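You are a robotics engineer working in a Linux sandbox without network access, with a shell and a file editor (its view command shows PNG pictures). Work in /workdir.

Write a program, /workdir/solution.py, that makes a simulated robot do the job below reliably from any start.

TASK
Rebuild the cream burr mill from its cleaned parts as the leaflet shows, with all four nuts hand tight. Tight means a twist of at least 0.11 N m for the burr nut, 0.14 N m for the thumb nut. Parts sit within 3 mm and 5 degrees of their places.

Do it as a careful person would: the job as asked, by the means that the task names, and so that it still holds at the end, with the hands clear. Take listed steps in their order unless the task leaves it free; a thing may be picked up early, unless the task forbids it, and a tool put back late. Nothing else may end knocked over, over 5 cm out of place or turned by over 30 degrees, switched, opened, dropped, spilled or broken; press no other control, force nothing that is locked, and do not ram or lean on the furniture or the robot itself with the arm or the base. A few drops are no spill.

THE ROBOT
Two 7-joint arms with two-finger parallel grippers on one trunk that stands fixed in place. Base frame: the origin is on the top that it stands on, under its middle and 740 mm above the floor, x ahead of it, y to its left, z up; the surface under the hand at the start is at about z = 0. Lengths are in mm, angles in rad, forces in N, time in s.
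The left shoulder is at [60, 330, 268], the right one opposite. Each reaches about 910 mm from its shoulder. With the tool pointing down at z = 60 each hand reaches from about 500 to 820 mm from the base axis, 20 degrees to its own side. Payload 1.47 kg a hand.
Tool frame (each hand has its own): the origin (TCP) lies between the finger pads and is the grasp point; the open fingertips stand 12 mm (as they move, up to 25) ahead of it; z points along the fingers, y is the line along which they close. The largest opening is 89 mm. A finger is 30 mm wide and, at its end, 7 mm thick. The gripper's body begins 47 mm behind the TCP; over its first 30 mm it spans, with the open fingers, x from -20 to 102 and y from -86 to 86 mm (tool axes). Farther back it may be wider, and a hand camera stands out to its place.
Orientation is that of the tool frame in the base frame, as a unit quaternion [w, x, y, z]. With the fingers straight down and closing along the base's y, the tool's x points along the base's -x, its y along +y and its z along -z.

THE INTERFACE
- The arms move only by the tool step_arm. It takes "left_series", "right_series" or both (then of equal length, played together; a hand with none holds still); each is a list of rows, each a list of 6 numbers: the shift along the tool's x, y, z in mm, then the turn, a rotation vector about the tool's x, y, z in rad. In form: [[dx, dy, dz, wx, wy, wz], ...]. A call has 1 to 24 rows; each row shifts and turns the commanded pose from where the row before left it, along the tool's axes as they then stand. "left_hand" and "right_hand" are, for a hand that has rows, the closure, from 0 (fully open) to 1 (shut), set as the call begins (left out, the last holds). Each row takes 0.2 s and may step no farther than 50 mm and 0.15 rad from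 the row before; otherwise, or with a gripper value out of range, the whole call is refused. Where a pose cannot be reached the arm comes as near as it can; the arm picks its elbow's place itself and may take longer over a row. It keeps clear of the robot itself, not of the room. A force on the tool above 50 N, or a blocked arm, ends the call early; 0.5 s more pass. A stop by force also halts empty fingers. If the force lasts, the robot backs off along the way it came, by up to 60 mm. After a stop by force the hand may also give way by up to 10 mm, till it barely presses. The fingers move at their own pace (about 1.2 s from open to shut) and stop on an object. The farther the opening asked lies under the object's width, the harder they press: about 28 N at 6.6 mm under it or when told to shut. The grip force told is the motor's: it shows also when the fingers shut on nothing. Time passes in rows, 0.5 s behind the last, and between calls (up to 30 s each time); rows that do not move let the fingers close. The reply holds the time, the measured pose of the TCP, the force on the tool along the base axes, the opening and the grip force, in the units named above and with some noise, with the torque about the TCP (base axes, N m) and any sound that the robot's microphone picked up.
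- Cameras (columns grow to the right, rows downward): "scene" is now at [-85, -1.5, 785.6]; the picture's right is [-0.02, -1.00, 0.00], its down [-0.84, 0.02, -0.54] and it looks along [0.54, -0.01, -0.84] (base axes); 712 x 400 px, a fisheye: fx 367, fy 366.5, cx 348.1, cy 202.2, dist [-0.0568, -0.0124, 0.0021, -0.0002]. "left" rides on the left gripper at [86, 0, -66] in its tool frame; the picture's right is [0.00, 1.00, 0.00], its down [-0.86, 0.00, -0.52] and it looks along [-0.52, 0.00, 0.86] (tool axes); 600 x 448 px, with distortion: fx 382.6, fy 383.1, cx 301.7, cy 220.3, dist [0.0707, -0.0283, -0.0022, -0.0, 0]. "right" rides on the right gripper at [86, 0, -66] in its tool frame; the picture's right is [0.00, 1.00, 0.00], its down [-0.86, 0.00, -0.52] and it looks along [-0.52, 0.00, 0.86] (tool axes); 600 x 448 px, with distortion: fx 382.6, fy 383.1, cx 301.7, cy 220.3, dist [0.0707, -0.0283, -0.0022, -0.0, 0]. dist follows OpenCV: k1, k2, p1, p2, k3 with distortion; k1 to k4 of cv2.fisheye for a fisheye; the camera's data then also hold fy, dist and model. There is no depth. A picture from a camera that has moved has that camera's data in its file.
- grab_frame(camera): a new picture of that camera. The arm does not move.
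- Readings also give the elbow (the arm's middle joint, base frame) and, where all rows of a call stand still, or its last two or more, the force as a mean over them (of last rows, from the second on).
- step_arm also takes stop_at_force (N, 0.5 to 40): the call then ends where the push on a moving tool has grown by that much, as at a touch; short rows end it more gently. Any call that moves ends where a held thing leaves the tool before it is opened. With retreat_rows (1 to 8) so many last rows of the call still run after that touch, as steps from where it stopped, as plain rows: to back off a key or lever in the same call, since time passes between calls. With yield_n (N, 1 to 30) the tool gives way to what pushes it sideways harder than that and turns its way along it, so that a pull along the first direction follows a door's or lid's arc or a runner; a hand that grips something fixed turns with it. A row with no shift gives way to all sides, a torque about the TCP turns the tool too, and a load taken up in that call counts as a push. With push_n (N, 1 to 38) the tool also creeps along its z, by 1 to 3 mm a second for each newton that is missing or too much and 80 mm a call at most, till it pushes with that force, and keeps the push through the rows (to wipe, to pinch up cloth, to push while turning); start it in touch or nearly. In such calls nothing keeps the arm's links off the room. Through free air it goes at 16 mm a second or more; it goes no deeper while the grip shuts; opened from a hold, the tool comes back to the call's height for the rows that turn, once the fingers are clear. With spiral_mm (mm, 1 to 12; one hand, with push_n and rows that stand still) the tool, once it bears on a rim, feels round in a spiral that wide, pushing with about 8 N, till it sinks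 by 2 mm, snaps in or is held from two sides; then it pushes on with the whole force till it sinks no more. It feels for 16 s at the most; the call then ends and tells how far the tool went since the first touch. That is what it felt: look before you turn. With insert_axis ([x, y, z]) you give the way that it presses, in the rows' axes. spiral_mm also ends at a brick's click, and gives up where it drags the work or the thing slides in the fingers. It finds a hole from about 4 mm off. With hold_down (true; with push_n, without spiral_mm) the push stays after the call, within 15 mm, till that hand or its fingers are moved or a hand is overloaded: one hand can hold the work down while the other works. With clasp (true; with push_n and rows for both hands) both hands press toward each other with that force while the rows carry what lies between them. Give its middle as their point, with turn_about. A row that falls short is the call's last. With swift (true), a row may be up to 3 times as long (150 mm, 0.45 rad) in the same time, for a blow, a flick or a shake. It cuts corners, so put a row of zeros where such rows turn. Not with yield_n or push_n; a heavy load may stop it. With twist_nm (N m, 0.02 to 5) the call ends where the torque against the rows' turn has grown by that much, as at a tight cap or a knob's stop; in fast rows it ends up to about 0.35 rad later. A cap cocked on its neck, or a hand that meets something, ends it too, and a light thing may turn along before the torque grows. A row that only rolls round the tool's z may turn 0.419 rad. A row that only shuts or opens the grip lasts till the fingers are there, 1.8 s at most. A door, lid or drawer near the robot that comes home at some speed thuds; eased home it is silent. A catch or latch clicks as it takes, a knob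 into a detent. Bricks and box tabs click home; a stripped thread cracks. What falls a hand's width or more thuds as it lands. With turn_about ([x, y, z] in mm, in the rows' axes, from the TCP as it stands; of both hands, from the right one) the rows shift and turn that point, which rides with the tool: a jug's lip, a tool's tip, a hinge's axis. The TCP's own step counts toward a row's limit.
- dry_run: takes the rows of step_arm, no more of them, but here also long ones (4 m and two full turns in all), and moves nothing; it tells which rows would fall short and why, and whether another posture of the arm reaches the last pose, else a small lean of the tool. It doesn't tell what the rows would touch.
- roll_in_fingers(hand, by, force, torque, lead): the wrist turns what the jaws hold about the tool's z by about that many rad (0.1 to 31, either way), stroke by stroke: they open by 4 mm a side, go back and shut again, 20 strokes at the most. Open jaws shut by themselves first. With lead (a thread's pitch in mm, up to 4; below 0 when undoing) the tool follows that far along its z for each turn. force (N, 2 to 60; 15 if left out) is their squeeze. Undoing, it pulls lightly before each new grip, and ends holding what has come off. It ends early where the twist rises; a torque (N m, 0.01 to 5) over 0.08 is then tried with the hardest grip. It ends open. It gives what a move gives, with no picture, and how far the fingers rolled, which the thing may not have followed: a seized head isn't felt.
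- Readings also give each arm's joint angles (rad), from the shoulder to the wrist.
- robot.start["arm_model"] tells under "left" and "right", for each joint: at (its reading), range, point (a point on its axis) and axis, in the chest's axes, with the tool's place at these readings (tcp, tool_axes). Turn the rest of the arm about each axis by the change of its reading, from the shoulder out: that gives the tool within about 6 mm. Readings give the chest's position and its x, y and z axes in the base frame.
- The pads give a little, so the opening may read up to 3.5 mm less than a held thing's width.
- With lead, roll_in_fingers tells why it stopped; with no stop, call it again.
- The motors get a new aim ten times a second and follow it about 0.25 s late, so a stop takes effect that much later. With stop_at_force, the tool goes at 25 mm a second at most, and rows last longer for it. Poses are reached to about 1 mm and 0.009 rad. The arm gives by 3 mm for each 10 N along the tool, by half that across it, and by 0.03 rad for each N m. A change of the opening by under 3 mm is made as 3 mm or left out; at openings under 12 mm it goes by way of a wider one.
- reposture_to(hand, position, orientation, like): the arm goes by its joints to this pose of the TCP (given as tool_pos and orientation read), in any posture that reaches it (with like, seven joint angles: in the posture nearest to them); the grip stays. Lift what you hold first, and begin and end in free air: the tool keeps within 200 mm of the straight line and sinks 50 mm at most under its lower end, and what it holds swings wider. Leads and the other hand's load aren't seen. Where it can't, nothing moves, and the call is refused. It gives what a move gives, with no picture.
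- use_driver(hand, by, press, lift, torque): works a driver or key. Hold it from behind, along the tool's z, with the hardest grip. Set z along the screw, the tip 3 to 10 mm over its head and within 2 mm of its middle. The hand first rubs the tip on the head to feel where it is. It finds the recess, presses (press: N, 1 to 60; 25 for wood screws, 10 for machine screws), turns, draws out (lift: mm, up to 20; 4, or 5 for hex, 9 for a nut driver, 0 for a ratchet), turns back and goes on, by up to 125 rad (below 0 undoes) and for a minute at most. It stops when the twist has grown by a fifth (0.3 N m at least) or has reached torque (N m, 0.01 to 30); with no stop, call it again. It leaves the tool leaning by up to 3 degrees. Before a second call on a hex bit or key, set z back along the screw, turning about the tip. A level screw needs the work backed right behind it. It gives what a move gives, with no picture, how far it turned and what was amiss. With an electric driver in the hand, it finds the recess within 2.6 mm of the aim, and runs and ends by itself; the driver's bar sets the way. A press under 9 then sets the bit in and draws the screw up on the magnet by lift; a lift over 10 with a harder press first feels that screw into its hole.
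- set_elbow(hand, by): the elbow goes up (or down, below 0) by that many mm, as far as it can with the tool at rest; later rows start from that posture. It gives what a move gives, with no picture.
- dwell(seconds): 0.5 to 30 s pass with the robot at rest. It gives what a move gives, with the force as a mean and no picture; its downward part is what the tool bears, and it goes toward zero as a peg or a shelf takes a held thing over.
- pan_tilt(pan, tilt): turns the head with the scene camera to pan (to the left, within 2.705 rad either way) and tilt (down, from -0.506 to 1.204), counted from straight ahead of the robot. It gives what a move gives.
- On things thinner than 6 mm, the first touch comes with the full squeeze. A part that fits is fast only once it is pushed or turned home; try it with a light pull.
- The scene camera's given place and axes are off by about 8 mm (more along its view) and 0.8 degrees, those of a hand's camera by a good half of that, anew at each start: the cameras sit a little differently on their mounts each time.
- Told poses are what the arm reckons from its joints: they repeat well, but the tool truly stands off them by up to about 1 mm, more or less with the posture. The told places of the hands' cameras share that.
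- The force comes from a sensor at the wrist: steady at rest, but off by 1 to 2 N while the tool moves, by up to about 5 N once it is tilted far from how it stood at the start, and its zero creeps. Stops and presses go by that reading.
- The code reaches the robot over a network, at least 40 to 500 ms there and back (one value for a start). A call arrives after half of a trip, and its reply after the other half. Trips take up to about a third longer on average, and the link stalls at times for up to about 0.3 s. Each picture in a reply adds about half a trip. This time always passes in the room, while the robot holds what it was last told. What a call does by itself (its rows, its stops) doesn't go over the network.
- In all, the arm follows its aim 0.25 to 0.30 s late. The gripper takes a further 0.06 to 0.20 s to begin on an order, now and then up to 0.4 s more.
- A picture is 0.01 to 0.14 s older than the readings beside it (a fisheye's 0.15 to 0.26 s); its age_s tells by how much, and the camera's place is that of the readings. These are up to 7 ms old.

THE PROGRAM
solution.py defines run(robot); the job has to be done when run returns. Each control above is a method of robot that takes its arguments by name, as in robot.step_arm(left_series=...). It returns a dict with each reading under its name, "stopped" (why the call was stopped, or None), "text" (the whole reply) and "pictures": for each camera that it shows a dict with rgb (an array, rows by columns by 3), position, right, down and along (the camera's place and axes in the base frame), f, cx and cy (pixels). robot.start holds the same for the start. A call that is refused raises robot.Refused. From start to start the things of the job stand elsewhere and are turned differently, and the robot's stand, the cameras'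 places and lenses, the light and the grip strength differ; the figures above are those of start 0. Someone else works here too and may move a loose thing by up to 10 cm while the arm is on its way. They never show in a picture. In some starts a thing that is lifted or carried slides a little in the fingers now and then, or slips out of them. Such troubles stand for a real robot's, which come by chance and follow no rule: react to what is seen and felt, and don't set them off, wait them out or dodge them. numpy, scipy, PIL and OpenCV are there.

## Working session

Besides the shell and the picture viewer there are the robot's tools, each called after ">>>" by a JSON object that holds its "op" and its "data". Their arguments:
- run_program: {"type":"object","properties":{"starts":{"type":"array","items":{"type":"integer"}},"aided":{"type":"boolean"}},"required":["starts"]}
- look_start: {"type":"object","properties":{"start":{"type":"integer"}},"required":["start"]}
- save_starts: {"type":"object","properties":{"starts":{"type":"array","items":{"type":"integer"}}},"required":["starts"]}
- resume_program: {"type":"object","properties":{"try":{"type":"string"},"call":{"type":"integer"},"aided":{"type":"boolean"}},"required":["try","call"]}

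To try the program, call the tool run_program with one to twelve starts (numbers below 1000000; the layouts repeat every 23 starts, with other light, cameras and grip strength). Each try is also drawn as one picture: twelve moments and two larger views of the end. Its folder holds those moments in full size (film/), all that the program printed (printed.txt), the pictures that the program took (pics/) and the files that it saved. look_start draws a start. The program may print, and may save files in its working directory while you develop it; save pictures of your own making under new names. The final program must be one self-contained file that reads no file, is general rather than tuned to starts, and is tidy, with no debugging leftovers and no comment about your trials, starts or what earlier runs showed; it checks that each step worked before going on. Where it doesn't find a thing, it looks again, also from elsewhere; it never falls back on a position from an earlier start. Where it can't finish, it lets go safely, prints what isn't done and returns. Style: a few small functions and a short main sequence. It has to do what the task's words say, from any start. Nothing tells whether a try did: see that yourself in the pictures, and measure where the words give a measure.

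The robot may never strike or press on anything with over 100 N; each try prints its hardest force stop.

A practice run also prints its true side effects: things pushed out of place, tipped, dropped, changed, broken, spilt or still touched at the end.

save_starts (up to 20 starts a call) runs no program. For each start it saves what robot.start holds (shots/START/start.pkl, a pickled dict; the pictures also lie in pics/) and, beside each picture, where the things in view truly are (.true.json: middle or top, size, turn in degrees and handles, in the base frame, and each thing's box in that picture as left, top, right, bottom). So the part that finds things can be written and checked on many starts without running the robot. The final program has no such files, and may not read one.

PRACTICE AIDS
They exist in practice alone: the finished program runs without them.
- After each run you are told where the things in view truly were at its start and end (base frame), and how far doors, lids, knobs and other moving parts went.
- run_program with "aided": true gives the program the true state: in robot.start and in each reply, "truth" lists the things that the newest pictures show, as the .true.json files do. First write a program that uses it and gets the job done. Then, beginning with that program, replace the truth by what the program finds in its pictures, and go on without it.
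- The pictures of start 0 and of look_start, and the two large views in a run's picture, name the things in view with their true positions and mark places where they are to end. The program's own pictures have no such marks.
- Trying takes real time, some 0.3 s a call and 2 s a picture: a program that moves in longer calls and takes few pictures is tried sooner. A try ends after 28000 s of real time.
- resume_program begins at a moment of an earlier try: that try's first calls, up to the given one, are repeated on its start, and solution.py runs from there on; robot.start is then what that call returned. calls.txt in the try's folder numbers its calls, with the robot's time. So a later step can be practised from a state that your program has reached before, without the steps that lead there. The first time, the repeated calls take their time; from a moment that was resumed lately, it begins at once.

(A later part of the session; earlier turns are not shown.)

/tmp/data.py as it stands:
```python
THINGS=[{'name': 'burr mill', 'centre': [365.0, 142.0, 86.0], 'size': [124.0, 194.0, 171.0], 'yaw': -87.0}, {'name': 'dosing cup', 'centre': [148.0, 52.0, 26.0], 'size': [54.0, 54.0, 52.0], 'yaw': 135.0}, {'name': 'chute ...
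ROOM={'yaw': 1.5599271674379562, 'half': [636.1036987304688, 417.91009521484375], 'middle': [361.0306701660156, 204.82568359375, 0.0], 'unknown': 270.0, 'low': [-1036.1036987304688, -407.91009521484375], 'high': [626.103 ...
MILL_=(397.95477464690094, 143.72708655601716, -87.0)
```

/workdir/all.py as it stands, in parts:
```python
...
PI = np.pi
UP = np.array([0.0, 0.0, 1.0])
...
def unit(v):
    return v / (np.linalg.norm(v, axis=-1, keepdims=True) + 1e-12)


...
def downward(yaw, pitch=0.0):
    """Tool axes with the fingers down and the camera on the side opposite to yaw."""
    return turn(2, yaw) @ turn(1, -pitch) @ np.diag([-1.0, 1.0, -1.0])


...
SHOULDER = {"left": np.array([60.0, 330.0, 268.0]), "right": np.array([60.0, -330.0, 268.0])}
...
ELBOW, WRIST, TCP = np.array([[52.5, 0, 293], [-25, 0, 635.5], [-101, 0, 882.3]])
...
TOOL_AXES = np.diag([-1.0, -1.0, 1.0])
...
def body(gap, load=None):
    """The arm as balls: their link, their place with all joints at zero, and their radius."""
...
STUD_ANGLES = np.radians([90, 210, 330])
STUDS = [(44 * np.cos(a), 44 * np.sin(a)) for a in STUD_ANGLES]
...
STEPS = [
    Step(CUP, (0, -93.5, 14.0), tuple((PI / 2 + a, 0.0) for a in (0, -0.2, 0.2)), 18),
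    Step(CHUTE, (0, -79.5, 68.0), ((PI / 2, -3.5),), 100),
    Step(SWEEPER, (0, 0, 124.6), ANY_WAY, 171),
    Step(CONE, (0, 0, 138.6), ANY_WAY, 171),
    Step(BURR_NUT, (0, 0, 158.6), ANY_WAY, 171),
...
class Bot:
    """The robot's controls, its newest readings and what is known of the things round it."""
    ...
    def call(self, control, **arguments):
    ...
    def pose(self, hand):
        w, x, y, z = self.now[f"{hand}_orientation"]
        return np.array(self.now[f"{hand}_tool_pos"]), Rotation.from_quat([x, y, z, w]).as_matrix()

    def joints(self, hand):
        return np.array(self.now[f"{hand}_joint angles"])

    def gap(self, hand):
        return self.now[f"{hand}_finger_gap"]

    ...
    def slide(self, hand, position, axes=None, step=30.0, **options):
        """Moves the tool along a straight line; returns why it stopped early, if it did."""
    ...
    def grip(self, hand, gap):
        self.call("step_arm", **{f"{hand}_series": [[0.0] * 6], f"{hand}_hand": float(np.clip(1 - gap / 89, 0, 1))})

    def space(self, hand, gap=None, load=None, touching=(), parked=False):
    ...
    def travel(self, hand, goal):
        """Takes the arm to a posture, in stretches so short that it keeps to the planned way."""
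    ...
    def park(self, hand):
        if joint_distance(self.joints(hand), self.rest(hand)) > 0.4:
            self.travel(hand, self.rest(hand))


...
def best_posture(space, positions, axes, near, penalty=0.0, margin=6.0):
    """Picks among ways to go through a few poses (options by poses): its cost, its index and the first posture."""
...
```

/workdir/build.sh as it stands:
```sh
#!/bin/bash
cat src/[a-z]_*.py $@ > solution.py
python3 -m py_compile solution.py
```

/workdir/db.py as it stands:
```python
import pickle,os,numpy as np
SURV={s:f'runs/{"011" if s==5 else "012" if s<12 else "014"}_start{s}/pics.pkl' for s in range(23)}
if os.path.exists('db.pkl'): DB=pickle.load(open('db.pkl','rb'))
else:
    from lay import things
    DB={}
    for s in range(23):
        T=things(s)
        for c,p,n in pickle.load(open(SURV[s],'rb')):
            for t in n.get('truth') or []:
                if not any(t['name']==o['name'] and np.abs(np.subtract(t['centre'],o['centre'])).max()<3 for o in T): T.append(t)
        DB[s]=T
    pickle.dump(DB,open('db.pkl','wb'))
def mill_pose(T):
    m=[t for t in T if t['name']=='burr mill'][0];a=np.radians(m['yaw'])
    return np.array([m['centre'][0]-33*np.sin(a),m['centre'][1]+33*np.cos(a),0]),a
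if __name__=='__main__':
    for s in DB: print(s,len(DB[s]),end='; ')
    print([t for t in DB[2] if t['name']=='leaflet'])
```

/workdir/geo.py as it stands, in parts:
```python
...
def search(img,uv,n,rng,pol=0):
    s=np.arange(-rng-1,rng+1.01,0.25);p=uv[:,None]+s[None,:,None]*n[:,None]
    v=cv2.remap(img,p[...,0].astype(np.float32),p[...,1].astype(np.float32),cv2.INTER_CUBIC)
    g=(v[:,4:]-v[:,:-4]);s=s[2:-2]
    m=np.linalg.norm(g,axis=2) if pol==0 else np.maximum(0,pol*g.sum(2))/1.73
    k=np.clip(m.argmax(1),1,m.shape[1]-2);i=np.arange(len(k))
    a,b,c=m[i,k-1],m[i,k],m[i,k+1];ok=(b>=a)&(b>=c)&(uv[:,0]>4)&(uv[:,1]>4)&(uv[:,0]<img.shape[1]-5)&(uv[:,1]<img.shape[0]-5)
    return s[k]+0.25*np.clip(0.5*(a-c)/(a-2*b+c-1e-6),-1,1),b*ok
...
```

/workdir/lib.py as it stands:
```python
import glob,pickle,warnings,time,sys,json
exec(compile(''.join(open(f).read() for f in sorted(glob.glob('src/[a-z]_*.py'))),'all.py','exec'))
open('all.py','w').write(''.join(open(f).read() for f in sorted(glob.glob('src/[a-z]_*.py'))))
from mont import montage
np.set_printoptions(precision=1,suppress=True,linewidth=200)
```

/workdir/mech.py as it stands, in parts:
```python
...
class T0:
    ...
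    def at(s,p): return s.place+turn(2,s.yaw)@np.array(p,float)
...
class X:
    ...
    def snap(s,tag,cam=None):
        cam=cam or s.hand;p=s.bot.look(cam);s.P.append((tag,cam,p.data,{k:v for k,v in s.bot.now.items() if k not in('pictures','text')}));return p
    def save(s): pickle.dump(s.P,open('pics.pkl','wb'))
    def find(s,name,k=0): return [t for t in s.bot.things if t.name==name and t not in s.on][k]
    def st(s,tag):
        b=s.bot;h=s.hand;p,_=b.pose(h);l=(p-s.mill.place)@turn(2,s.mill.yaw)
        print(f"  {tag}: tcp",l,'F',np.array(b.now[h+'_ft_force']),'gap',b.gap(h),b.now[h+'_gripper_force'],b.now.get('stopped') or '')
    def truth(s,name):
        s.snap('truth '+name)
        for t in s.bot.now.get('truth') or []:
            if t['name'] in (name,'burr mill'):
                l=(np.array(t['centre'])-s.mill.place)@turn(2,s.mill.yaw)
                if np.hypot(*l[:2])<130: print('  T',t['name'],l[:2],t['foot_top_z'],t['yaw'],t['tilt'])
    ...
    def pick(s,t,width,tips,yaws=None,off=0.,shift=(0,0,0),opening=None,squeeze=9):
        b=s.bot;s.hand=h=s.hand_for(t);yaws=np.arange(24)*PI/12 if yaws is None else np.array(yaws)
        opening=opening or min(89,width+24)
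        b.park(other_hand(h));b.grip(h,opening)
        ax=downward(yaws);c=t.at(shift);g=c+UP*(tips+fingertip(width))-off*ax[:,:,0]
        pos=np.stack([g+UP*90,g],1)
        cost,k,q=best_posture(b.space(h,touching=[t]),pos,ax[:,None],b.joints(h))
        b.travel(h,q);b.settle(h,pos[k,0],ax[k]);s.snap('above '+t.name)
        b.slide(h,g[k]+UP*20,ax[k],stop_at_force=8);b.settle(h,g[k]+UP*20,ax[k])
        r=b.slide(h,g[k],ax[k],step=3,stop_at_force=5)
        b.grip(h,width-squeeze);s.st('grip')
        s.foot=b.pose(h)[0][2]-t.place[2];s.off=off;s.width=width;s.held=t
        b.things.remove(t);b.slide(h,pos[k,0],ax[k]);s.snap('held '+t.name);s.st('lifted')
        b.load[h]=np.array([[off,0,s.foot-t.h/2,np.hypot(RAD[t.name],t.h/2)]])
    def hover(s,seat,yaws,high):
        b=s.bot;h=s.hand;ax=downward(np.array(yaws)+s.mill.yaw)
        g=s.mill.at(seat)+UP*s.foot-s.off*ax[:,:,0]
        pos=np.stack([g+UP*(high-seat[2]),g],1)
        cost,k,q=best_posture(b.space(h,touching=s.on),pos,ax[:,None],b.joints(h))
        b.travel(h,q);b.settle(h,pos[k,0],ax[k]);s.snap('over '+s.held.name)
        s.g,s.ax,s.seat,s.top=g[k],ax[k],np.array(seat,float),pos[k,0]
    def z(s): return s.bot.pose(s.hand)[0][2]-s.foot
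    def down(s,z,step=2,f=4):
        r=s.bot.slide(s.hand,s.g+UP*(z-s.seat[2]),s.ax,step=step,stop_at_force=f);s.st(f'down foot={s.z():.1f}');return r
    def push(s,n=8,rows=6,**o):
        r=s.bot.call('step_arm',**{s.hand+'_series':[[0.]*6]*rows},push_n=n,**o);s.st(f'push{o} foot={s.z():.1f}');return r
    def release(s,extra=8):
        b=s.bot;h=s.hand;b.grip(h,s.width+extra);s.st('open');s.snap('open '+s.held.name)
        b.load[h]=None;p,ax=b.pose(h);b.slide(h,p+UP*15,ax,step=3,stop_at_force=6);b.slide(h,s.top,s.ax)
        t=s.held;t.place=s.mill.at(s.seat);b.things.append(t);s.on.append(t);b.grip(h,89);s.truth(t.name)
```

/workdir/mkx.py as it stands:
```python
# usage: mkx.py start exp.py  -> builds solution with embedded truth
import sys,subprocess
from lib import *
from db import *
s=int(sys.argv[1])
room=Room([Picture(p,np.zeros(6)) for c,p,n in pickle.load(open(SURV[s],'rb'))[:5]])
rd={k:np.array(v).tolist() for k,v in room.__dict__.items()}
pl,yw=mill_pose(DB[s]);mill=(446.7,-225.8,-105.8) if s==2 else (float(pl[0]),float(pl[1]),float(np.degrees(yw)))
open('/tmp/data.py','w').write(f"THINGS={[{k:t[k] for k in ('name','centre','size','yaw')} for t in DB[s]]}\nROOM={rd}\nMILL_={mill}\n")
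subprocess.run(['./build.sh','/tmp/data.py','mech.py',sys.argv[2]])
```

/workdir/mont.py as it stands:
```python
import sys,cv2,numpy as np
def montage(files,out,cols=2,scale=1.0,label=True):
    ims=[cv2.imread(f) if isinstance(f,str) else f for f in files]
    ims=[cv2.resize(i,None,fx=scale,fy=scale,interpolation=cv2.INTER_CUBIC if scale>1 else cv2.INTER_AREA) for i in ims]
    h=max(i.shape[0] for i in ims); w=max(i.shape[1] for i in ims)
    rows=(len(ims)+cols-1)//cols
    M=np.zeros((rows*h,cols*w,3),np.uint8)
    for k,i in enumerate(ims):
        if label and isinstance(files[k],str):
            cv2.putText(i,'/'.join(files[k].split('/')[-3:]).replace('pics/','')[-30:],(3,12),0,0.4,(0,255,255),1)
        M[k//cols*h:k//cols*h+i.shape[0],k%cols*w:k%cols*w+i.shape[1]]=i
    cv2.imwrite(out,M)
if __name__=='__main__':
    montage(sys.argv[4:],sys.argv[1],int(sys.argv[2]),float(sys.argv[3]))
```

>>> {"op": "resume_program", "data": {"try": "019_start3", "call": 171, "aided": true}}

```text
start 3: the program ran to its end; ended at 392 s after 11 calls; force stops 0; side effects: none; picture: runs/020_start3/film.png
truly, at the start (base frame, mm): burr mill middle [365.0, 142.0, 86.0], turned -87.0 degrees; dosing cup middle [148.0, 52.0, 26.0], turned 135.0 degrees; chute middle [137.0, 205.0, 17.0], turned 161.0 degrees; burr carrier middle [425.0, -86.0, 8.0], turned -59.0 degrees; ring burr middle [430.0, -290.0, 11.0], turned -151.0 degrees; spacer middle [325.0, -300.0, 8.0], turned -16.0 degrees; bean tube middle [314.0, 635.0, 35.0], turned -32.0 degrees; bean tube stopper middle [437.0, 297.0, 15.0], turned -35.0 degrees; burr nut middle [423.0, 555.0, 9.0], turned 60.0 degrees; thumb nut middle [134.0, -55.0, 13.0], turned -128.0 degrees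; thumb nut middle [222.0, 1.0, 13.0], turned -174.0 degrees; thumb nut middle [267.0, -175.0, 13.0], turned -108.0 degrees; leaflet middle [658.0, -113.0, 133.0], turned -87.0 degrees
truly, at the end (base frame, mm): burr mill middle [365.0, 142.0, 86.0], turned -87.0 degrees; dosing cup middle [304.0, 139.0, 40.0], turned 153.0 degrees; chute middle [318.0, 140.0, 92.0], turned -87.0 degrees; sweeper wheel middle [398.0, 144.0, 132.0], turned 3.0 degrees; cone burr middle [398.0, 144.0, 149.0], turned -132.0 degrees; burr carrier middle [425.0, -86.0, 8.0], turned -59.0 degrees; ring burr middle [430.0, -290.0, 11.0], turned -151.0 degrees; spacer middle [158.0, 261.0, 8.0], turned 92.0 degrees; spacer middle [313.0, 290.0, 8.0], turned -168.0 degrees; bean tube middle [314.0, 635.0, 35.0], turned -32.0 degrees; bean tube stopper middle [437.0, 297.0, 15.0], turned -35.0 degrees; burr nut middle [398.0, 144.0, 168.0], turned 8.0 degrees; thumb nut middle [134.0, -55.0, 13.0], turned -128.0 degrees; thumb nut middle [222.0, 1.0, 13.0], turned -174.0 degrees; thumb nut middle [267.0, -175.0, 13.0], turned -108.0 degrees; leaflet middle [658.0, -113.0, 133.0], turned -87.0 degrees
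  push{'spiral_mm': 3} foot=166.4: tcp [  0.11  -0.36 196.4 ] F [-0.5 -0.9  0.8] gap 20.7 22.0 stopped in row 6 (left hand): it sank and bears again, or is held from two sides; the commanded pose is now the measured one
    left joints allow a turn about the tool's z of: [3.142, -3.142] | the left tool went since the first touch: [-0.6, 0.1, -2.9] | stopped in row 6 (left hand): it sank and bears again, or is held from two sides; the commanded pose is now the measured one
  T burr mill [  0. -33.] [0.0, 171.0] -87.0 0
  T burr nut [-0.27  0.06] [167.0, 184.0] 4.0 0
  roll: tcp [  0.02  -0.06 193.  ] F [-0.4 -0.7  0.4] gap 32.0 0.0 
    fingers rolled: 12.008 | strokes: 5 -2.525 [0.1, -0.06, 0.0] 269.8
  T burr mill [  0. -33.] [0.0, 171.0] -87.0 0
  T burr nut [-0.27  0.06] [164.0, 181.0] 35.0 0
[{'centre': [398.0, 144.0, 173.0], 'yaw': 35.0, 'tilt': 0, 'foot_top_z': [164.0, 181.0]}]
  roll: tcp [ -0.29  -0.34 190.  ] F [-0.3 -0.7  0.3] gap 32.0 0.1 
    fingers rolled: 12.008 | strokes: 5 -1.998 [0.1, -0.05, 0.0] 319.5
  T burr mill [  0. -33.] [0.0, 171.0] -87.0 0
  T burr nut [-0.27  0.06] [162.0, 179.0] 67.0 0
[{'centre': [398.0, 144.0, 171.0], 'yaw': 67.0, 'tilt': 0, 'foot_top_z': [162.0, 179.0]}]
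  roll: tcp [ -0.1   -0.45 187.4 ] F [-0.4 -0.6  0.2] gap 32.0 0.2 
    fingers rolled: 12.008 | strokes: 5 -1.456 [0.07, -0.04, 0.01] 367.9
  T burr mill [  0. -33.] [0.0, 171.0] -87.0 0
  T burr nut [-0.27  0.06] [160.0, 177.0] 97.0 0
[{'centre': [398.0, 144.0, 168.0], 'yaw': 97.0, 'tilt': 0, 'foot_top_z': [160.0, 177.0]}]
  roll: tcp [  0.11  -0.36 187.  ] F [-0.4 -0.3  0.2] gap 31.6 0.1 the twist at the wrist rose to the torque asked for
    fingers rolled: 1.484 | strokes: 3 | stopped: the twist at the wrist rose to the torque asked for 0.834 [0.04, -0.05, 0.01] 392.1
  T burr mill [  0. -33.] [0.0, 171.0] -87.0 0
  T burr nut [-0.27  0.06] [159.0, 176.0] 8.0 0
[{'centre': [398.0, 144.0, 168.0], 'yaw': 8.0, 'tilt': 0, 'foot_top_z': [159.0, 176.0]}]
['stopped', 'text', 'clock', 'left_tool_pos', 'left_orientation', 'left_ft_force', 'left_mean force', 'left_ft_torque', 'left_finger_gap', 'left_gripper_force', 'left_joint angles', 'left_elbow', 'right_tool_pos', 'right_orientation', 'right_ft_force', 'right_mean force', 'right_ft_torque', 'right_finger_gap', 'right_gripper_force', 'right_joint angles', 'right_elbow', 'chest position', 'chest axes', 'head pan, tilt', 'fingers rolled', 'strokes', 'truth', 'pictures']
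```

```bash
cd /workdir && cut -c1-600 runs/020_start3/printed.txt | head -30
```

```text
  push{'spiral_mm': 3} foot=166.4: tcp [  0.11  -0.36 196.4 ] F [-0.5 -0.9  0.8] gap 20.7 22.0 stopped in row 6 (left hand): it sank and bears again, or is held from two sides; the commanded pose is now the measured one
    left joints allow a turn about the tool's z of: [3.142, -3.142] | the left tool went since the first touch: [-0.6, 0.1, -2.9] | stopped in row 6 (left hand): it sank and bears again, or is held from two sides; the commanded pose is now the measured one
  T burr mill [  0. -33.] [0.0, 171.0] -87.0 0
  T burr nut [-0.27  0.06] [167.0, 184.0] 4.0 0
  roll: tcp [  0.02  -0.06 193.  ] F [-0.4 -0.7  0.4] gap 32.0 0.0 
    fingers rolled: 12.008 | strokes: 5 -2.525 [0.1, -0.06, 0.0] 269.8
  T burr mill [  0. -33.] [0.0, 171.0] -87.0 0
  T burr nut [-0.27  0.06] [164.0, 181.0] 35.0 0
[{'centre': [398.0, 144.0, 173.0], 'yaw': 35.0, 'tilt': 0, 'foot_top_z': [164.0, 181.0]}]
  roll: tcp [ -0.29  -0.34 190.  ] F [-0.3 -0.7  0.3] gap 32.0 0.1 
    fingers rolled: 12.008 | strokes: 5 -1.998 [0.1, -0.05, 0.0] 319.5
  T burr mill [  0. -33.] [0.0, 171.0] -87.0 0
  T burr nut [-0.27  0.06] [162.0, 179.0] 67.0 0
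[{'centre': [398.0, 144.0, 171.0], 'yaw': 67.0, 'tilt': 0, 'foot_top_z': [162.0, 179.0]}]
  roll: tcp [ -0.1   -0.45 187.4 ] F [-0.4 -0.6  0.2] gap 32.0 0.2 
    fingers rolled: 12.008 | strokes: 5 -1.456 [0.07, -0.04, 0.01] 367.9
  T burr mill [  0. -33.] [0.0, 171.0] -87.0 0
  T burr nut [-0.27  0.06] [160.0, 177.0] 97.0 0
[{'centre': [398.0, 144.0, 168.0], 'yaw': 97.0, 'tilt': 0, 'foot_top_z': [160.0, 177.0]}]
  roll: tcp [  0.11  -0.36 187.  ] F [-0.4 -0.3  0.2] gap 31.6 0.1 the twist at the wrist rose to the torque asked for
    fingers rolled: 1.484 | strokes: 3 | stopped: the twist at the wrist rose to the torque asked for 0.834 [0.04, -0.05, 0.01] 392.1
  T burr mill [  0. -33.] [0.0, 171.0] -87.0 0
  T burr nut [-0.27  0.06] [159.0, 176.0] 8.0 0
[{'centre': [398.0, 144.0, 168.0], 'yaw': 8.0, 'tilt': 0, 'foot_top_z': [159.0, 176.0]}]
['stopped', 'text', 'clock', 'left_tool_pos', 'left_orientation', 'left_ft_force', 'left_mean force', 'left_ft_torque', 'left_finger_gap', 'left_gripper_force', 'left_joint angles', 'left_elbow', 'right_tool_pos', 'right_orientation', 'right_ft_force', 'right_mean force', 'right_ft_torque', 'right_finger_gap', 'right_gripper_force', 'right_joint angles', 'right_elbow', 'chest position', 'chest axes', 'head pan, tilt', 'fingers rolled', 'strokes', 'truth', 'pictures']
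```

```bash
cd /workdir
tail -4 runs/020_start3/calls.txt
cat > y2.py <<'E'
def tail(r): return ' | '.join(l for l in r['text'].split('\n') if not l.startswith(('left_','right_','chest','head','clock')))
def run(robot):
    x=X(robot,THINGS,MILL_,ROOM);b=x.bot;x.hand='left';x.foot=30.0
    b.call('dwell',seconds=0.5)
    b.grip('left',0);b.call('dwell',seconds=1);print(b.now['left_ft_torque'],b.now['left_gripper_force'],b.gap('left'))
    for k in range(26):
        r=b.call('step_arm',left_series=[[0,0,0,0,0,0.01 if k<8 else 0.03 if k<16 else 0.08]]+[[0.]*6]*2)
        s=tail(r).split('|')[1:];x.snap('t')
        print(k,round(b.joints('left')[6],3),b.now['left_ft_torque'][2],[t['yaw'] for t in b.now['truth'] if t['name'] in('burr nut','burr mill')],s or '',end='; ')
E
python3 mkx.py 3 y2.py
```

```text
179 367.9 s roll_in_fingers
180 368.0 s grab_frame
181 392.1 s roll_in_fingers
182 392.2 s grab_frame
```

>>> {"op": "resume_program", "data": {"try": "020_start3", "call": 182, "aided": true}}

```text
start 3: the program ran to its end; ended at 432 s after 55 calls; force stops 0; side effects: bg nut is still touched; picture: runs/021_start3/film.png
truly, at the start (base frame, mm): burr mill middle [365.0, 142.0, 86.0], turned -87.0 degrees; dosing cup middle [148.0, 52.0, 26.0], turned 135.0 degrees; chute middle [137.0, 205.0, 17.0], turned 161.0 degrees; burr carrier middle [425.0, -86.0, 8.0], turned -59.0 degrees; ring burr middle [430.0, -290.0, 11.0], turned -151.0 degrees; spacer middle [325.0, -300.0, 8.0], turned -16.0 degrees; bean tube middle [314.0, 635.0, 35.0], turned -32.0 degrees; bean tube stopper middle [437.0, 297.0, 15.0], turned -35.0 degrees; burr nut middle [423.0, 555.0, 9.0], turned 60.0 degrees; thumb nut middle [134.0, -55.0, 13.0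], turned -128.0 degrees; thumb nut middle [222.0, 1.0, 13.0], turned -174.0 degrees; thumb nut middle [267.0, -175.0, 13.0], turned -108.0 degrees; leaflet middle [658.0, -113.0, 133.0], turned -87.0 degrees
truly, at the end (base frame, mm): burr mill middle [365.0, 142.0, 86.0], turned -87.0 degrees; dosing cup middle [304.0, 139.0, 40.0], turned 153.0 degrees; chute middle [318.0, 140.0, 92.0], turned -87.0 degrees; sweeper wheel middle [398.0, 144.0, 132.0], turned 3.0 degrees; cone burr middle [398.0, 144.0, 149.0], turned -132.0 degrees; burr carrier middle [425.0, -86.0, 8.0], turned -59.0 degrees; ring burr middle [430.0, -290.0, 11.0], turned -151.0 degrees; bean tube middle [314.0, 635.0, 35.0], turned -32.0 degrees; bean tube stopper middle [437.0, 297.0, 15.0], turned -35.0 degrees; burr nut middle [398.0, 144.0, 168.0], turned 4.0 degrees; thumb nut middle [134.0, -55.0, 13.0], turned -128.0 degrees; thumb nut middle [222.0, 1.0, 13.0], turned -174.0 degrees; thumb nut middle [267.0, -175.0, 13.0], turned -108.0 degrees; leaflet middle [658.0, -113.0, 133.0], turned -87.0 degrees
[0.06, -0.06, 0.0] 27.0 20.7
0 0.831 0.16 [-87.0, 8.0] ; 1 0.824 0.18 [-87.0, 8.0] ; 2 0.806 0.14 [-87.0, 8.0] ; 3 0.798 0.1 [-87.0, 8.0] ; 4 0.789 0.14 [-87.0, 7.0] ; 5 0.784 0.12 [-87.0, 7.0] ; 6 0.775 0.15 [-87.0, 7.0] ; 7 0.757 0.15 [-87.0, 6.0] ; 8 0.733 0.14 [-87.0, 5.0] ; 9 0.705 0.15 [-87.0, 4.0] ; 10 0.675 0.21 [-87.0, 4.0] ; 11 0.648 0.19 [-87.0, 4.0] ; 12 0.613 0.13 [-87.0, 4.0] ; 13 0.59 0.18 [-87.0, 4.0] ; 14 0.562 0.16 [-87.0, 4.0] ; 15 0.534 0.22 [-87.0, 4.0] ; 16 0.449 0.13 [-87.0, 4.0] ; 17 0.368 0.08 [-87.0, 4.0] ; 18 0.297 0.12 [-87.0, 4.0] ; 19 0.223 0.2 [-87.0, 4.0] ; 20 0.141 0.21 [-87.0, 4.0] ; 21 0.065 0.18 [-87.0, 4.0] ; 22 -0.016 0.2 [-87.0, 4.0] ; 23 -0.098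 0.11 [-87.0, 4.0] ; 24 -0.178 0.06 [-87.0, 4.0] ; 25 -0.257 0.07 [-87.0, 4.0] ;
```

```bash
cd /workdir
cat >> mech.py <<'E'
ALL=np.arange(24)*PI/12
def tail(r): return ' | '.join(l for l in r['text'].split('\n') if not l.startswith(('left_','right_','chest','head','clock'))).replace('; the commanded pose is now the measured one','')
def insert(x,entry,seat):
    x.down(entry+4,step=5,f=5);r=x.down(max(entry-10,seat-3),step=1)
    if r and x.z()>seat+2.5: x.push(8,spiral_mm=4)
    elif not r: x.down(seat-3)
def done(x,names):
    for n in names:
        t=x.find(n);st=[s for s in STEPS if s.kind.name==n.replace('bean tube stopper','stopper')][sum(o.name==n for o in x.on)];t.place=x.mill.at(st.seat);x.on.append(t)
E
python3 - <<'E'
s=open('mech.py').read()
s=s.replace("""b.now.get('stopped') or '')""","""(b.now.get('stopped') or '')[30:52])""")
s=s.replace("""        for t in s.bot.now.get('truth') or []:
            if t['name'] in (name,'burr mill'):""","""        for t in s.bot.now.get('truth') or []:
            if t['name']==name or t['name']=='burr mill' and np.abs(t['centre']-s.mill.at((0,-33,86))).max()>.9:""")
s=s.replace(";s.st('lifted')","").replace("s.st('open');","")
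s=s.replace("""b.grip(h,width-squeeze);s.st('grip')""","""b.grip(h,width-squeeze);print('  grip',h,b.gap(h),b.now[h+'_gripper_force'])""")
open('mech.py','w').write(s)
E
cat > y2.py <<'E'
def run(robot):
    x=X(robot,THINGS,MILL_,ROOM);b=x.bot;x.hand='left';x.foot=30.0
    b.call('dwell',seconds=0.5);done(x,['dosing cup','chute','sweeper wheel','cone burr','burr nut'])
    try:
        r=b.call('roll_in_fingers',hand='left',by=5,force=30,lead=1.25,torque=0.4);print(tail(r));x.st('r');x.truth('burr nut')
        p,ax=b.pose('left');b.slide('left',p+UP*50)
        for a,stud in zip(STUD_ANGLES,STUDS):
            print('SPACER');x.pick(x.find('spacer'),13,5,off=-4.5)
            x.hover((*stud,124.6),[a+PI],185);insert(x,158,124.6);x.release(6)
        print('CARRIER');t=x.find('burr carrier');x.pick(t,58,7.5,yaws=t.yaw+PI/2+np.arange(3)*2*PI/3,off=3)
        x.hover((0,0,140.6),STUD_ANGLES,195);insert(x,158,140.6);x.release(6)
        print('THUMB');x.pick(x.find('thumb nut'),22,17)
        x.hover((*STUDS[0],146.6),[PI/2,-PI/2],195);x.down(163,step=5,f=5);x.down(150,step=1);x.truth('thumb nut')
    except Trouble as e: print('TROUBLE',e)
    x.save()
E
python3 mkx.py 3 y2.py
```

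```text
(no output)
```

>>> {"op": "resume_program", "data": {"try": "020_start3", "call": 182, "aided": true}}

```text
start 3: the program ran to its end; ended at 584 s after 121 calls; force stops 0; side effects: none; picture: runs/022_start3/film.png
truly, at the start (base frame, mm): burr mill middle [365.0, 142.0, 86.0], turned -87.0 degrees; dosing cup middle [148.0, 52.0, 26.0], turned 135.0 degrees; chute middle [137.0, 205.0, 17.0], turned 161.0 degrees; burr carrier middle [425.0, -86.0, 8.0], turned -59.0 degrees; ring burr middle [430.0, -290.0, 11.0], turned -151.0 degrees; spacer middle [325.0, -300.0, 8.0], turned -16.0 degrees; bean tube middle [314.0, 635.0, 35.0], turned -32.0 degrees; bean tube stopper middle [437.0, 297.0, 15.0], turned -35.0 degrees; burr nut middle [423.0, 555.0, 9.0], turned 60.0 degrees; thumb nut middle [134.0, -55.0, 13.0], turned -128.0 degrees; thumb nut middle [222.0, 1.0, 13.0], turned -174.0 degrees; thumb nut middle [267.0, -175.0, 13.0], turned -108.0 degrees; leaflet middle [658.0, -113.0, 133.0], turned -87.0 degrees
truly, at the end (base frame, mm): burr mill middle [365.0, 142.0, 86.0], turned -87.0 degrees; dosing cup middle [304.0, 139.0, 40.0], turned 153.0 degrees; chute middle [318.0, 140.0, 92.0], turned -87.0 degrees; sweeper wheel middle [398.0, 144.0, 132.0], turned 3.0 degrees; cone burr middle [398.0, 144.0, 149.0], turned -132.0 degrees; burr carrier middle [463.0, -29.0, 8.0], turned -23.0 degrees; ring burr middle [430.0, -290.0, 11.0], turned -151.0 degrees; spacer middle [158.0, 261.0, 8.0], turned 92.0 degrees; spacer middle [378.0, 105.0, 133.0], turned 86.0 degrees; spacer middle [278.0, -256.0, 8.0], turned -13.0 degrees; bean tube middle [314.0, 635.0, 35.0], turned -32.0 degrees; bean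 tube stopper middle [437.0, 297.0, 15.0], turned -35.0 degrees; burr nut middle [398.0, 144.0, 168.0], turned 4.0 degrees; thumb nut middle [134.0, -55.0, 13.0], turned -128.0 degrees; thumb nut middle [222.0, 1.0, 13.0], turned -174.0 degrees; thumb nut middle [267.0, -175.0, 13.0], turned -108.0 degrees
fingers rolled: 4.992 | strokes: 3
  r: tcp [  0.22  -0.07 186.3 ] F [-0.5 -0.5  0.2] gap 32.0 0.1 
  T burr nut [-0.27  0.06] [159.0, 176.0] 4.0 0
SPACER
  grip right 4.8 0.0
  down foot=160.8: tcp [ -0.14  48.42 189.3 ] F [ 0.1 -0.1 -0.4] gap 4.8 0.1 
  down foot=153.0: tcp [ -0.73  48.65 181.5 ] F [-0.3 -0.6  0. ] gap 4.8 0.4 : the force on the too
  push{'spiral_mm': 4} foot=145.1: tcp [ -0.35  48.13 173.6 ] F [0.7 0.4 0.7] gap 5.6 16.0  it sank and bears aga
SPACER
  grip right 4.1 0.0
  down foot=161.0: tcp [-42.31 -24.47 213.7 ] F [-0.1  0.3  0.1] gap 4.1 0.1 
  down foot=148.5: tcp [-41.81 -24.5  201.2 ] F [-0.1  0.   0.1] gap 4.1 0.1 
  down foot=128.8: tcp [-41.8 -24.3 181.5] F [-0.5 -0.4  0.4] gap 4.1 0.1 : the force on the too
SPACER
  grip left 12.8 21.6
  down foot=162.3: tcp [ 42.53 -24.01 191.1 ] F [-0.4  0.   0. ] gap 12.8 21.8 
  down foot=147.8: tcp [ 41.84 -23.78 176.6 ] F [-0.2  0.2  0. ] gap 12.8 21.2 
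  down foot=125.1: tcp [ 42.03 -23.99 153.9 ] F [-0.5  0.2  0.8] gap 12.8 22.2  the force on the tool
  T spacer [ 37.63 -21.95] [125.0, 141.0] 86.0 0
CARRIER
  grip right 57.1 26.5
TROUBLE the arm did not keep to its way
```

```bash
cd /workdir && cut -c1-200 runs/022_start3/printed.txt | head -32; tail -1 runs/022_start3/calls.txt
```

```text
fingers rolled: 4.992 | strokes: 3
  r: tcp [  0.22  -0.07 186.3 ] F [-0.5 -0.5  0.2] gap 32.0 0.1 
  T burr nut [-0.27  0.06] [159.0, 176.0] 4.0 0
SPACER
  grip right 4.8 0.0
  down foot=160.8: tcp [ -0.14  48.42 189.3 ] F [ 0.1 -0.1 -0.4] gap 4.8 0.1 
  down foot=153.0: tcp [ -0.73  48.65 181.5 ] F [-0.3 -0.6  0. ] gap 4.8 0.4 : the force on the too
  push{'spiral_mm': 4} foot=145.1: tcp [ -0.35  48.13 173.6 ] F [0.7 0.4 0.7] gap 5.6 16.0  it sank and bears aga
SPACER
  grip right 4.1 0.0
  down foot=161.0: tcp [-42.31 -24.47 213.7 ] F [-0.1  0.3  0.1] gap 4.1 0.1 
  down foot=148.5: tcp [-41.81 -24.5  201.2 ] F [-0.1  0.   0.1] gap 4.1 0.1 
  down foot=128.8: tcp [-41.8 -24.3 181.5] F [-0.5 -0.4  0.4] gap 4.1 0.1 : the force on the too
SPACER
  grip left 12.8 21.6
  down foot=162.3: tcp [ 42.53 -24.01 191.1 ] F [-0.4  0.   0. ] gap 12.8 21.8 
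  down foot=147.8: tcp [ 41.84 -23.78 176.6 ] F [-0.2  0.2  0. ] gap 12.8 21.2 
  down foot=125.1: tcp [ 42.03 -23.99 153.9 ] F [-0.5  0.2  0.8] gap 12.8 22.2  the force on the tool
  T spacer [ 37.63 -21.95] [125.0, 141.0] 86.0 0
CARRIER
  grip right 57.1 26.5
TROUBLE the arm did not keep to its way
303 584.4 s reposture_to
```

```bash
cd /workdir && grep -n "^== \|^stopped\|sound\|thud\|right_tool_pos" runs/022_start3/log.txt | grep -B2 -i "stopped\|sound\|thud" | cut -c1-250 | tail -32; python3 - <<'E'
from db import *
print([(t['name'],t['centre']) for t in DB[3] if t['name']=='spacer'])
import cv2
from mont import montage
P=pickle.load(open('runs/022_start3/pics.pkl','rb'))
ims=[]
for tag,cam,p,n in P:
    if tag.startswith(('above','held')):
        im=p['rgb'][...,::-1].copy();cv2.putText(im,tag+' '+cam,(5,20),0,0.7,(0,255,255),2);ims.append(im)
montage(ims,'v/a.png',4,0.6)
E
```

```text
647:== step_arm {'right_series': (13, [0.006, 0.007, 0.985, 0.0, 0.0, -0.0]), 'stop_at_force': 4}
657:right_tool_pos: [446.5, 147.0, 181.5]
669:stopped in row 12 (right hand): the force on the tool changed by as much as was asked; the commanded pose now lies on the row's line, as far along as the tool got
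670:== step_arm {'right_series': (6, [0.0, 0.0, 0.0, 0.0, 0.0, 0.0]), 'push_n': 8, 'spiral_mm': 4}
681:right_tool_pos: [446.0, 146.6, 173.6]
695:stopped in row 6 (right hand): it sank and bears again, or is held from two sides; the commanded pose is now the measured one
--
1309:== step_arm {'right_series': (14, [-0.002, 0.021, 1.921, 0.0, -0.0, 0.0]), 'stop_at_force': 4}
1319:right_tool_pos: [371.5, 184.2, 181.5]
1331:stopped in row 13 (right hand): the force on the tool changed by as much as was asked; the commanded pose now lies on the row's line, as far along as the tool got
--
1804:== step_arm {'left_series': (14, [0.024, 0.022, 1.871, 0.0, -0.0, 0.0]), 'stop_at_force': 4}
1814:right_tool_pos: [195.9, -89.1, 1023.1]
1826:stopped in row 14 (left hand): the force on the tool changed by as much as was asked; the commanded pose now lies on the row's line, as far along as the tool got
--
2301:== reposture_to {'hand': 'right', 'position': [445.2844525753129, 11.22322561652544, 236.31415713274066]}
2311:right_tool_pos: [444.6, -3.4, 215.8]
2322:heard: thud
2323:stopped (right hand): the held thing left the tool; the commanded pose is now the measured one
[('spacer', [325.0, -300.0, 8.0]), ('spacer', [158.0, 261.0, 8.0]), ('spacer', [313.0, 290.0, 8.0])]
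```

View /workdir/v/a.png

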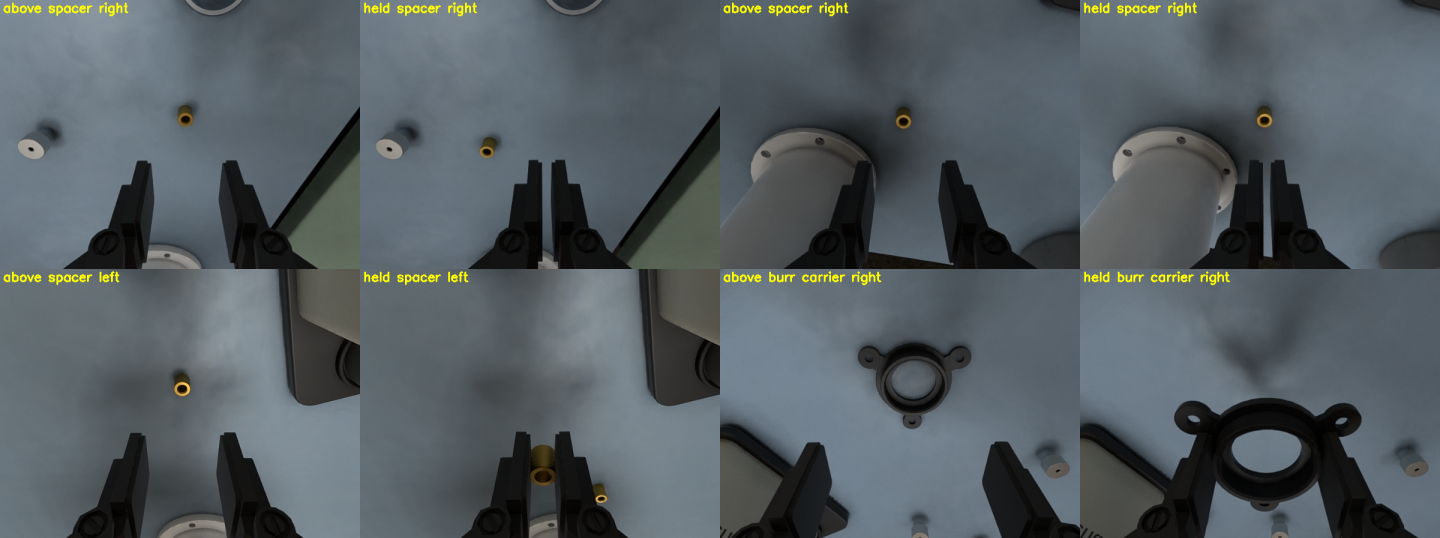

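```bash
cd /workdir
awk 'NR>1000 && NR<1200' runs/022_start3/log.txt | grep -v "^left_\|^chest\|^head\|^clock\|ft_torque\|orient\|elbow\|allow\|gripper_f\|mean f" | cut -c1-220 | sed -n 1,50p
```

```text
right_tool_pos: [162.7, 262.6, 53.8]
right_ft_force: [-0.1, -0.3, -0.1]
right_finger_gap: 36.7
right_joint angles: [1.381, 0.646, 0.024, 1.653, -0.021, 0.843, 1.15]
right hand out of reach, approached as far as the arm can: row 1 (row 1: the arm would meet the robot's body; short by 5.0 mm and 0.0 rad)
== step_arm {'right_series': (1, [-0.454, 0.329, 4.857, 0.0, 0.0, -0.001])}
right_tool_pos: [162.7, 262.6, 53.8]
right_ft_force: [0.0, -0.3, -0.2]
right_finger_gap: 36.7
right_joint angles: [1.381, 0.646, 0.024, 1.653, -0.021, 0.843, 1.15]
right hand out of reach, approached as far as the arm can: row 1 (row 1: the arm would meet the robot's body; short by 5.0 mm and 0.0 rad)
== step_arm {'right_series': (1, [-0.454, 0.329, 4.857, 0.0, 0.0, -0.001])}
right_tool_pos: [162.7, 262.6, 53.8]
right_ft_force: [0.1, -0.3, -0.2]
right_finger_gap: 36.7
right_joint angles: [1.381, 0.646, 0.024, 1.653, -0.021, 0.843, 1.15]
right hand out of reach, approached as far as the arm can: row 1 (row 1: the arm would meet the robot's body; short by 5.0 mm and 0.0 rad)
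== step_arm {'right_series': (9, [-0.05, 0.037, 2.762, 0.0, 0.0, -0.0]), 'stop_at_force': 5}
right_tool_pos: [162.7, 262.6, 53.8]
right_ft_force: [0.0, -0.3, -0.3]
right_finger_gap: 36.7
right_joint angles: [1.381, 0.646, 0.024, 1.653, -0.021, 0.843, 1.15]
== step_arm {'right_series': (1, [0.0, 0.0, 0.0, 0.0, 0.0, 0.0]), 'right_hand': 0.9550561797752809}
right_tool_pos: [162.4, 262.5, 52.7]
right_ft_force: [0.0, -0.1, -0.3]
right_finger_gap: 4.1
right_joint angles: [1.381, 0.648, 0.024, 1.655, -0.021, 0.841, 1.15]
== step_arm {'right_series': (3, [-0.046, 0.103, -22.081, 0.0, 0.0, -0.0])}
right_tool_pos: [162.6, 262.3, 119.6]
right_ft_force: [-0.3, -0.5, -0.5]
right_finger_gap: 4.1
right_joint angles: [1.374, 0.546, 0.031, 1.611, -0.021, 0.984, 1.15]
== grab_frame {'camera': 'right'}
taken
== reposture_to {'hand': 'right', 'position': [181.02855009497523, 267.4672520566361, 183.98744771542442]}
right_tool_pos: [181.7, 267.7, 185.0]
right_ft_force: [0.0, 0.3, -0.2]
right_finger_gap: 4.1
right_joint angles: [1.326, 0.511, 0.059, 1.471, -0.037, 1.161, 0.59]
== reposture_to {'hand': 'right', 'position': [371.53978144852505, 184.40260910112738, 237.700000000449]}
right_tool_pos: [371.3, 184.4, 237.1]
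right_ft_force: [0.0, 0.3, -0.4]
right_finger_gap: 4.1
right_joint angles: [0.998, 0.45, 0.037, 1.414, -0.016, 1.276, -1.11]
== step_arm {'right_series': (1, [-0.127, 0.203, -0.6, 0.001, -0.003, 0.0])}
right_tool_pos: [371.2, 184.4, 238.2]
right_ft_force: [0.0, -0.2, -0.6]
right_finger_gap: 4.1
right_joint angles: [0.997, 0.45, 0.038, 1.412, -0.016, 1.279, -1.11]
== step_arm {'right_series': (1, [-0.184, 0.286, 0.5, 0.001, -0.003, 0.0])}
```

```bash
cd /workdir && cat > y3.py <<'E'
import re
def run(robot):
    x=X(robot,THINGS,MILL_,ROOM);b=x.bot;D=[];b.room.unknown=80;h='right'
    b.park('left')
    def probe(tag,p0,p1,ax,gap):
        here,now=b.pose(h)
        rows=[np.r_[(p0-here)@now,Rotation.from_matrix(now.T@ax).as_rotvec()].tolist()]+[np.r_[(p1-p0)@ax/23,0,0,0].tolist()]*23
        t=Bot.call(b,'dry_run',right_series=rows)['text'];m=re.search(r'row (\d+)',t)
        k=int(m.group(1)) if m else 99
        D.append((tag,gap,p0,p1,ax,k,t[:300],b.joints(h),b.joints('left')))
    for tag,base,d,pitches in (('other',SHOULDER['left'],unit(np.array([1.,-.7,0])),(0,.55,-.55)),('own',SHOULDER['right'],np.array([1.,0,0]),(.3,.55,-.3,-.55)),('post',np.zeros(3),unit(np.array([1.,-.3,0])),(0,))):
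        a=np.arctan2(d[1],d[0]);c=base*(1,1,0)
        for rel in ((0,PI/2,PI,-PI/2,PI/4,3*PI/4) if tag!='own' else (0,PI)):
            ax=downward(a+rel);p=c+d*290+UP*150
            cost,k,q=best_posture(b.space(h),p[None,None],ax[None,None],b.joints(h),margin=15)
            if k is None: print('none',tag,rel);continue
            b.travel(h,q)
            for gap in (25,75):
                b.grip(h,gap)
                for pitch in pitches:
                    if tag=='own' and pitch*np.cos(rel)>0: continue
                    if tag=='other' and pitch and (abs(np.cos(rel))<.9 or pitch*np.cos(rel)>0): continue
                    for z in (25,50,120,200):
                        probe((tag,round(rel,2),pitch,z),c+d*195+UP*z if tag!='own' else c+d*241+UP*z,c+d*80+UP*z,downward(a+rel,pitch),gap)
    pickle.dump(D,open('dry.pkl','wb'));print(len(D))
E
python3 mkx.py 3 y3.py
```

```text
(no output)
```

>>> {"op": "run_program", "data": {"starts": [3], "aided": true}}

```text
start 3: the program ran to its end; ended at 83 s after 126 calls; force stops 0; side effects: none; picture: runs/023_start3/film.png
truly, at the start (base frame, mm): burr mill middle [365.0, 142.0, 86.0], turned -87.0 degrees; dosing cup middle [148.0, 52.0, 26.0], turned 135.0 degrees; chute middle [137.0, 205.0, 17.0], turned 161.0 degrees; burr carrier middle [425.0, -86.0, 8.0], turned -59.0 degrees; ring burr middle [430.0, -290.0, 11.0], turned -151.0 degrees; spacer middle [325.0, -300.0, 8.0], turned -16.0 degrees; bean tube middle [314.0, 635.0, 35.0], turned -32.0 degrees; bean tube stopper middle [437.0, 297.0, 15.0], turned -35.0 degrees; burr nut middle [423.0, 555.0, 9.0], turned 60.0 degrees; thumb nut middle [134.0, -55.0, 13.0], turned -128.0 degrees; thumb nut middle [222.0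, 1.0, 13.0], turned -174.0 degrees; thumb nut middle [267.0, -175.0, 13.0], turned -108.0 degrees; leaflet middle [658.0, -113.0, 133.0], turned -87.0 degrees
truly, at the end (base frame, mm): burr mill middle [365.0, 142.0, 86.0], turned -87.0 degrees; dosing cup middle [148.0, 52.0, 26.0], turned 135.0 degrees; chute middle [137.0, 205.0, 17.0], turned 161.0 degrees; sweeper wheel middle [353.0, 480.0, 7.0], turned 59.0 degrees; cone burr middle [279.0, 459.0, 10.0], turned -73.0 degrees; burr carrier middle [425.0, -86.0, 8.0], turned -59.0 degrees; ring burr middle [430.0, -290.0, 11.0], turned -151.0 degrees; bean tube middle [314.0, 635.0, 35.0], turned -32.0 degrees; bean tube stopper middle [437.0, 297.0, 15.0], turned -35.0 degrees; burr nut middle [423.0, 555.0, 9.0], turned 60.0 degrees; thumb nut middle [134.0, -55.0, 13.0], turned -128.0 degrees; thumb nut middle [222.0, 1.0, 13.0], turned -174.0 degrees; thumb nut middle [267.0, -175.0, 13.0], turned -108.0 degrees; leaflet middle [658.0, -113.0, 133.0], turned -87.0 degrees
none other 0
none other 1.5707963267948966
none other 3.141592653589793
none other -1.5707963267948966
none other 2.356194490192345
88
```

```bash
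cd /workdir && cat > r1.py <<'E'
from lib import *
D=pickle.load(open('runs/023_start3/dry.pkl','rb'))
last=None
for (tag,rel,pitch,z),gap,p0,p1,ax,k,t,qr,ql in D:
    c={'other':SHOULDER['left'],'own':SHOULDER['right'],'post':np.zeros(3)}[tag]
    if (tag,rel,pitch,gap)!=last: print();print(tag,rel,pitch,gap,end=': ');last=(tag,rel,pitch,gap)
    p=p0+(p1-p0)*(min(k,25)-2)/23;r=np.hypot(*(p-c)[:2])
    links,pts,rad=body(gap);hb=(pts[links==7]-TCP)@TOOL_AXES;w=p+hb@ax.T
    cl=(np.hypot(*(w-c)[:,:2].T)-rad[links==7]).min()
    why='B' if "robot's body" in t else 'J' if 'joint at' in t else '-' if k==99 else '?'
    print(f"z{z} r{r:.0f} hand{cl:.0f}{why}",end='  ')
E
python3 r1.py
```

```text
other 0.79 0 25: z25 r130 hand69B  z50 r120 hand62B  z120 r115 hand59B  z200 r150 hand84?  
other 0.79 0 75: z25 r130 hand69B  z50 r125 hand66B  z120 r115 hand59B  z200 r150 hand84?  
own 0 -0.3 25: z25 r150 hand60B  z50 r150 hand60B  z120 r143 hand53B  z200 r143 hand53B  
own 0 -0.55 25: z25 r122 hand59B  z50 r122 hand59B  z120 r122 hand59B  z200 r108 hand45B  
own 0 -0.3 75: z25 r150 hand60B  z50 r150 hand60B  z120 r143 hand53B  z200 r143 hand53B  
own 0 -0.55 75: z25 r122 hand59B  z50 r122 hand59B  z120 r122 hand59B  z200 r108 hand45B  
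own 3.14 0.3 25: z25 r108 hand71B  z50 r108 hand71B  z120 r94 hand57B  z200 r94 hand57B  
own 3.14 0.55 25: z25 r94 hand71B  z50 r108 hand85B  z120 r101 hand78B  z200 r94 hand71B  
own 3.14 0.3 75: z25 r108 hand71B  z50 r101 hand64B  z120 r94 hand57B  z200 r94 hand57B  
own 3.14 0.55 75: z25 r87 hand73B  z50 r94 hand80B  z120 r87 hand73B  z200 r80 hand66-  
post 0 0 25: z25 r130 hand14B  z50 r120 hand4B  z120 r100 hand-16B  z200 r80 hand-10-  
post 0 0 75: z25 r130 hand14B  z50 r120 hand4B  z120 r100 hand-16B  z200 r80 hand-10-  
post 1.57 0 25: z25 r95 hand38B  z50 r95 hand38B  z120 r80 hand23-  z200 r80 hand23-  
post 1.57 0 75: z25 r115 hand33B  z50 r105 hand23B  z120 r80 hand-2-  z200 r80 hand-2-  
post 3.14 0 25: z25 r80 hand16-  z50 r80 hand16-  z120 r80 hand16-  z200 r80 hand16-  
post 3.14 0 75: z25 r80 hand16-  z50 r80 hand16-  z120 r80 hand16-  z200 r80 hand16-  
post -1.57 0 25: z25 r95 hand38B  z50 r95 hand38B  z120 r80 hand23-  z200 r80 hand23-  
post -1.57 0 75: z25 r115 hand33B  z50 r105 hand23B  z120 r80 hand-2-  z200 r80 hand-2-  
post 0.79 0 25: z25 r80 hand30-  z50 r80 hand30-  z120 r80 hand30-  z200 r80 hand30-  
post 0.79 0 75: z25 r90 hand40B  z50 r90 hand40B  z120 r80 hand30-  z200 r80 hand30-  
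post 2.36 0 25: z25 r80 hand35-  z50 r80 hand35-  z120 r80 hand35-  z200 r80 hand35-  
post 2.36 0 75: z25 r90 hand44B  z50 r90 hand44B  z120 r80 hand35-  z200 r80 hand35-  
```

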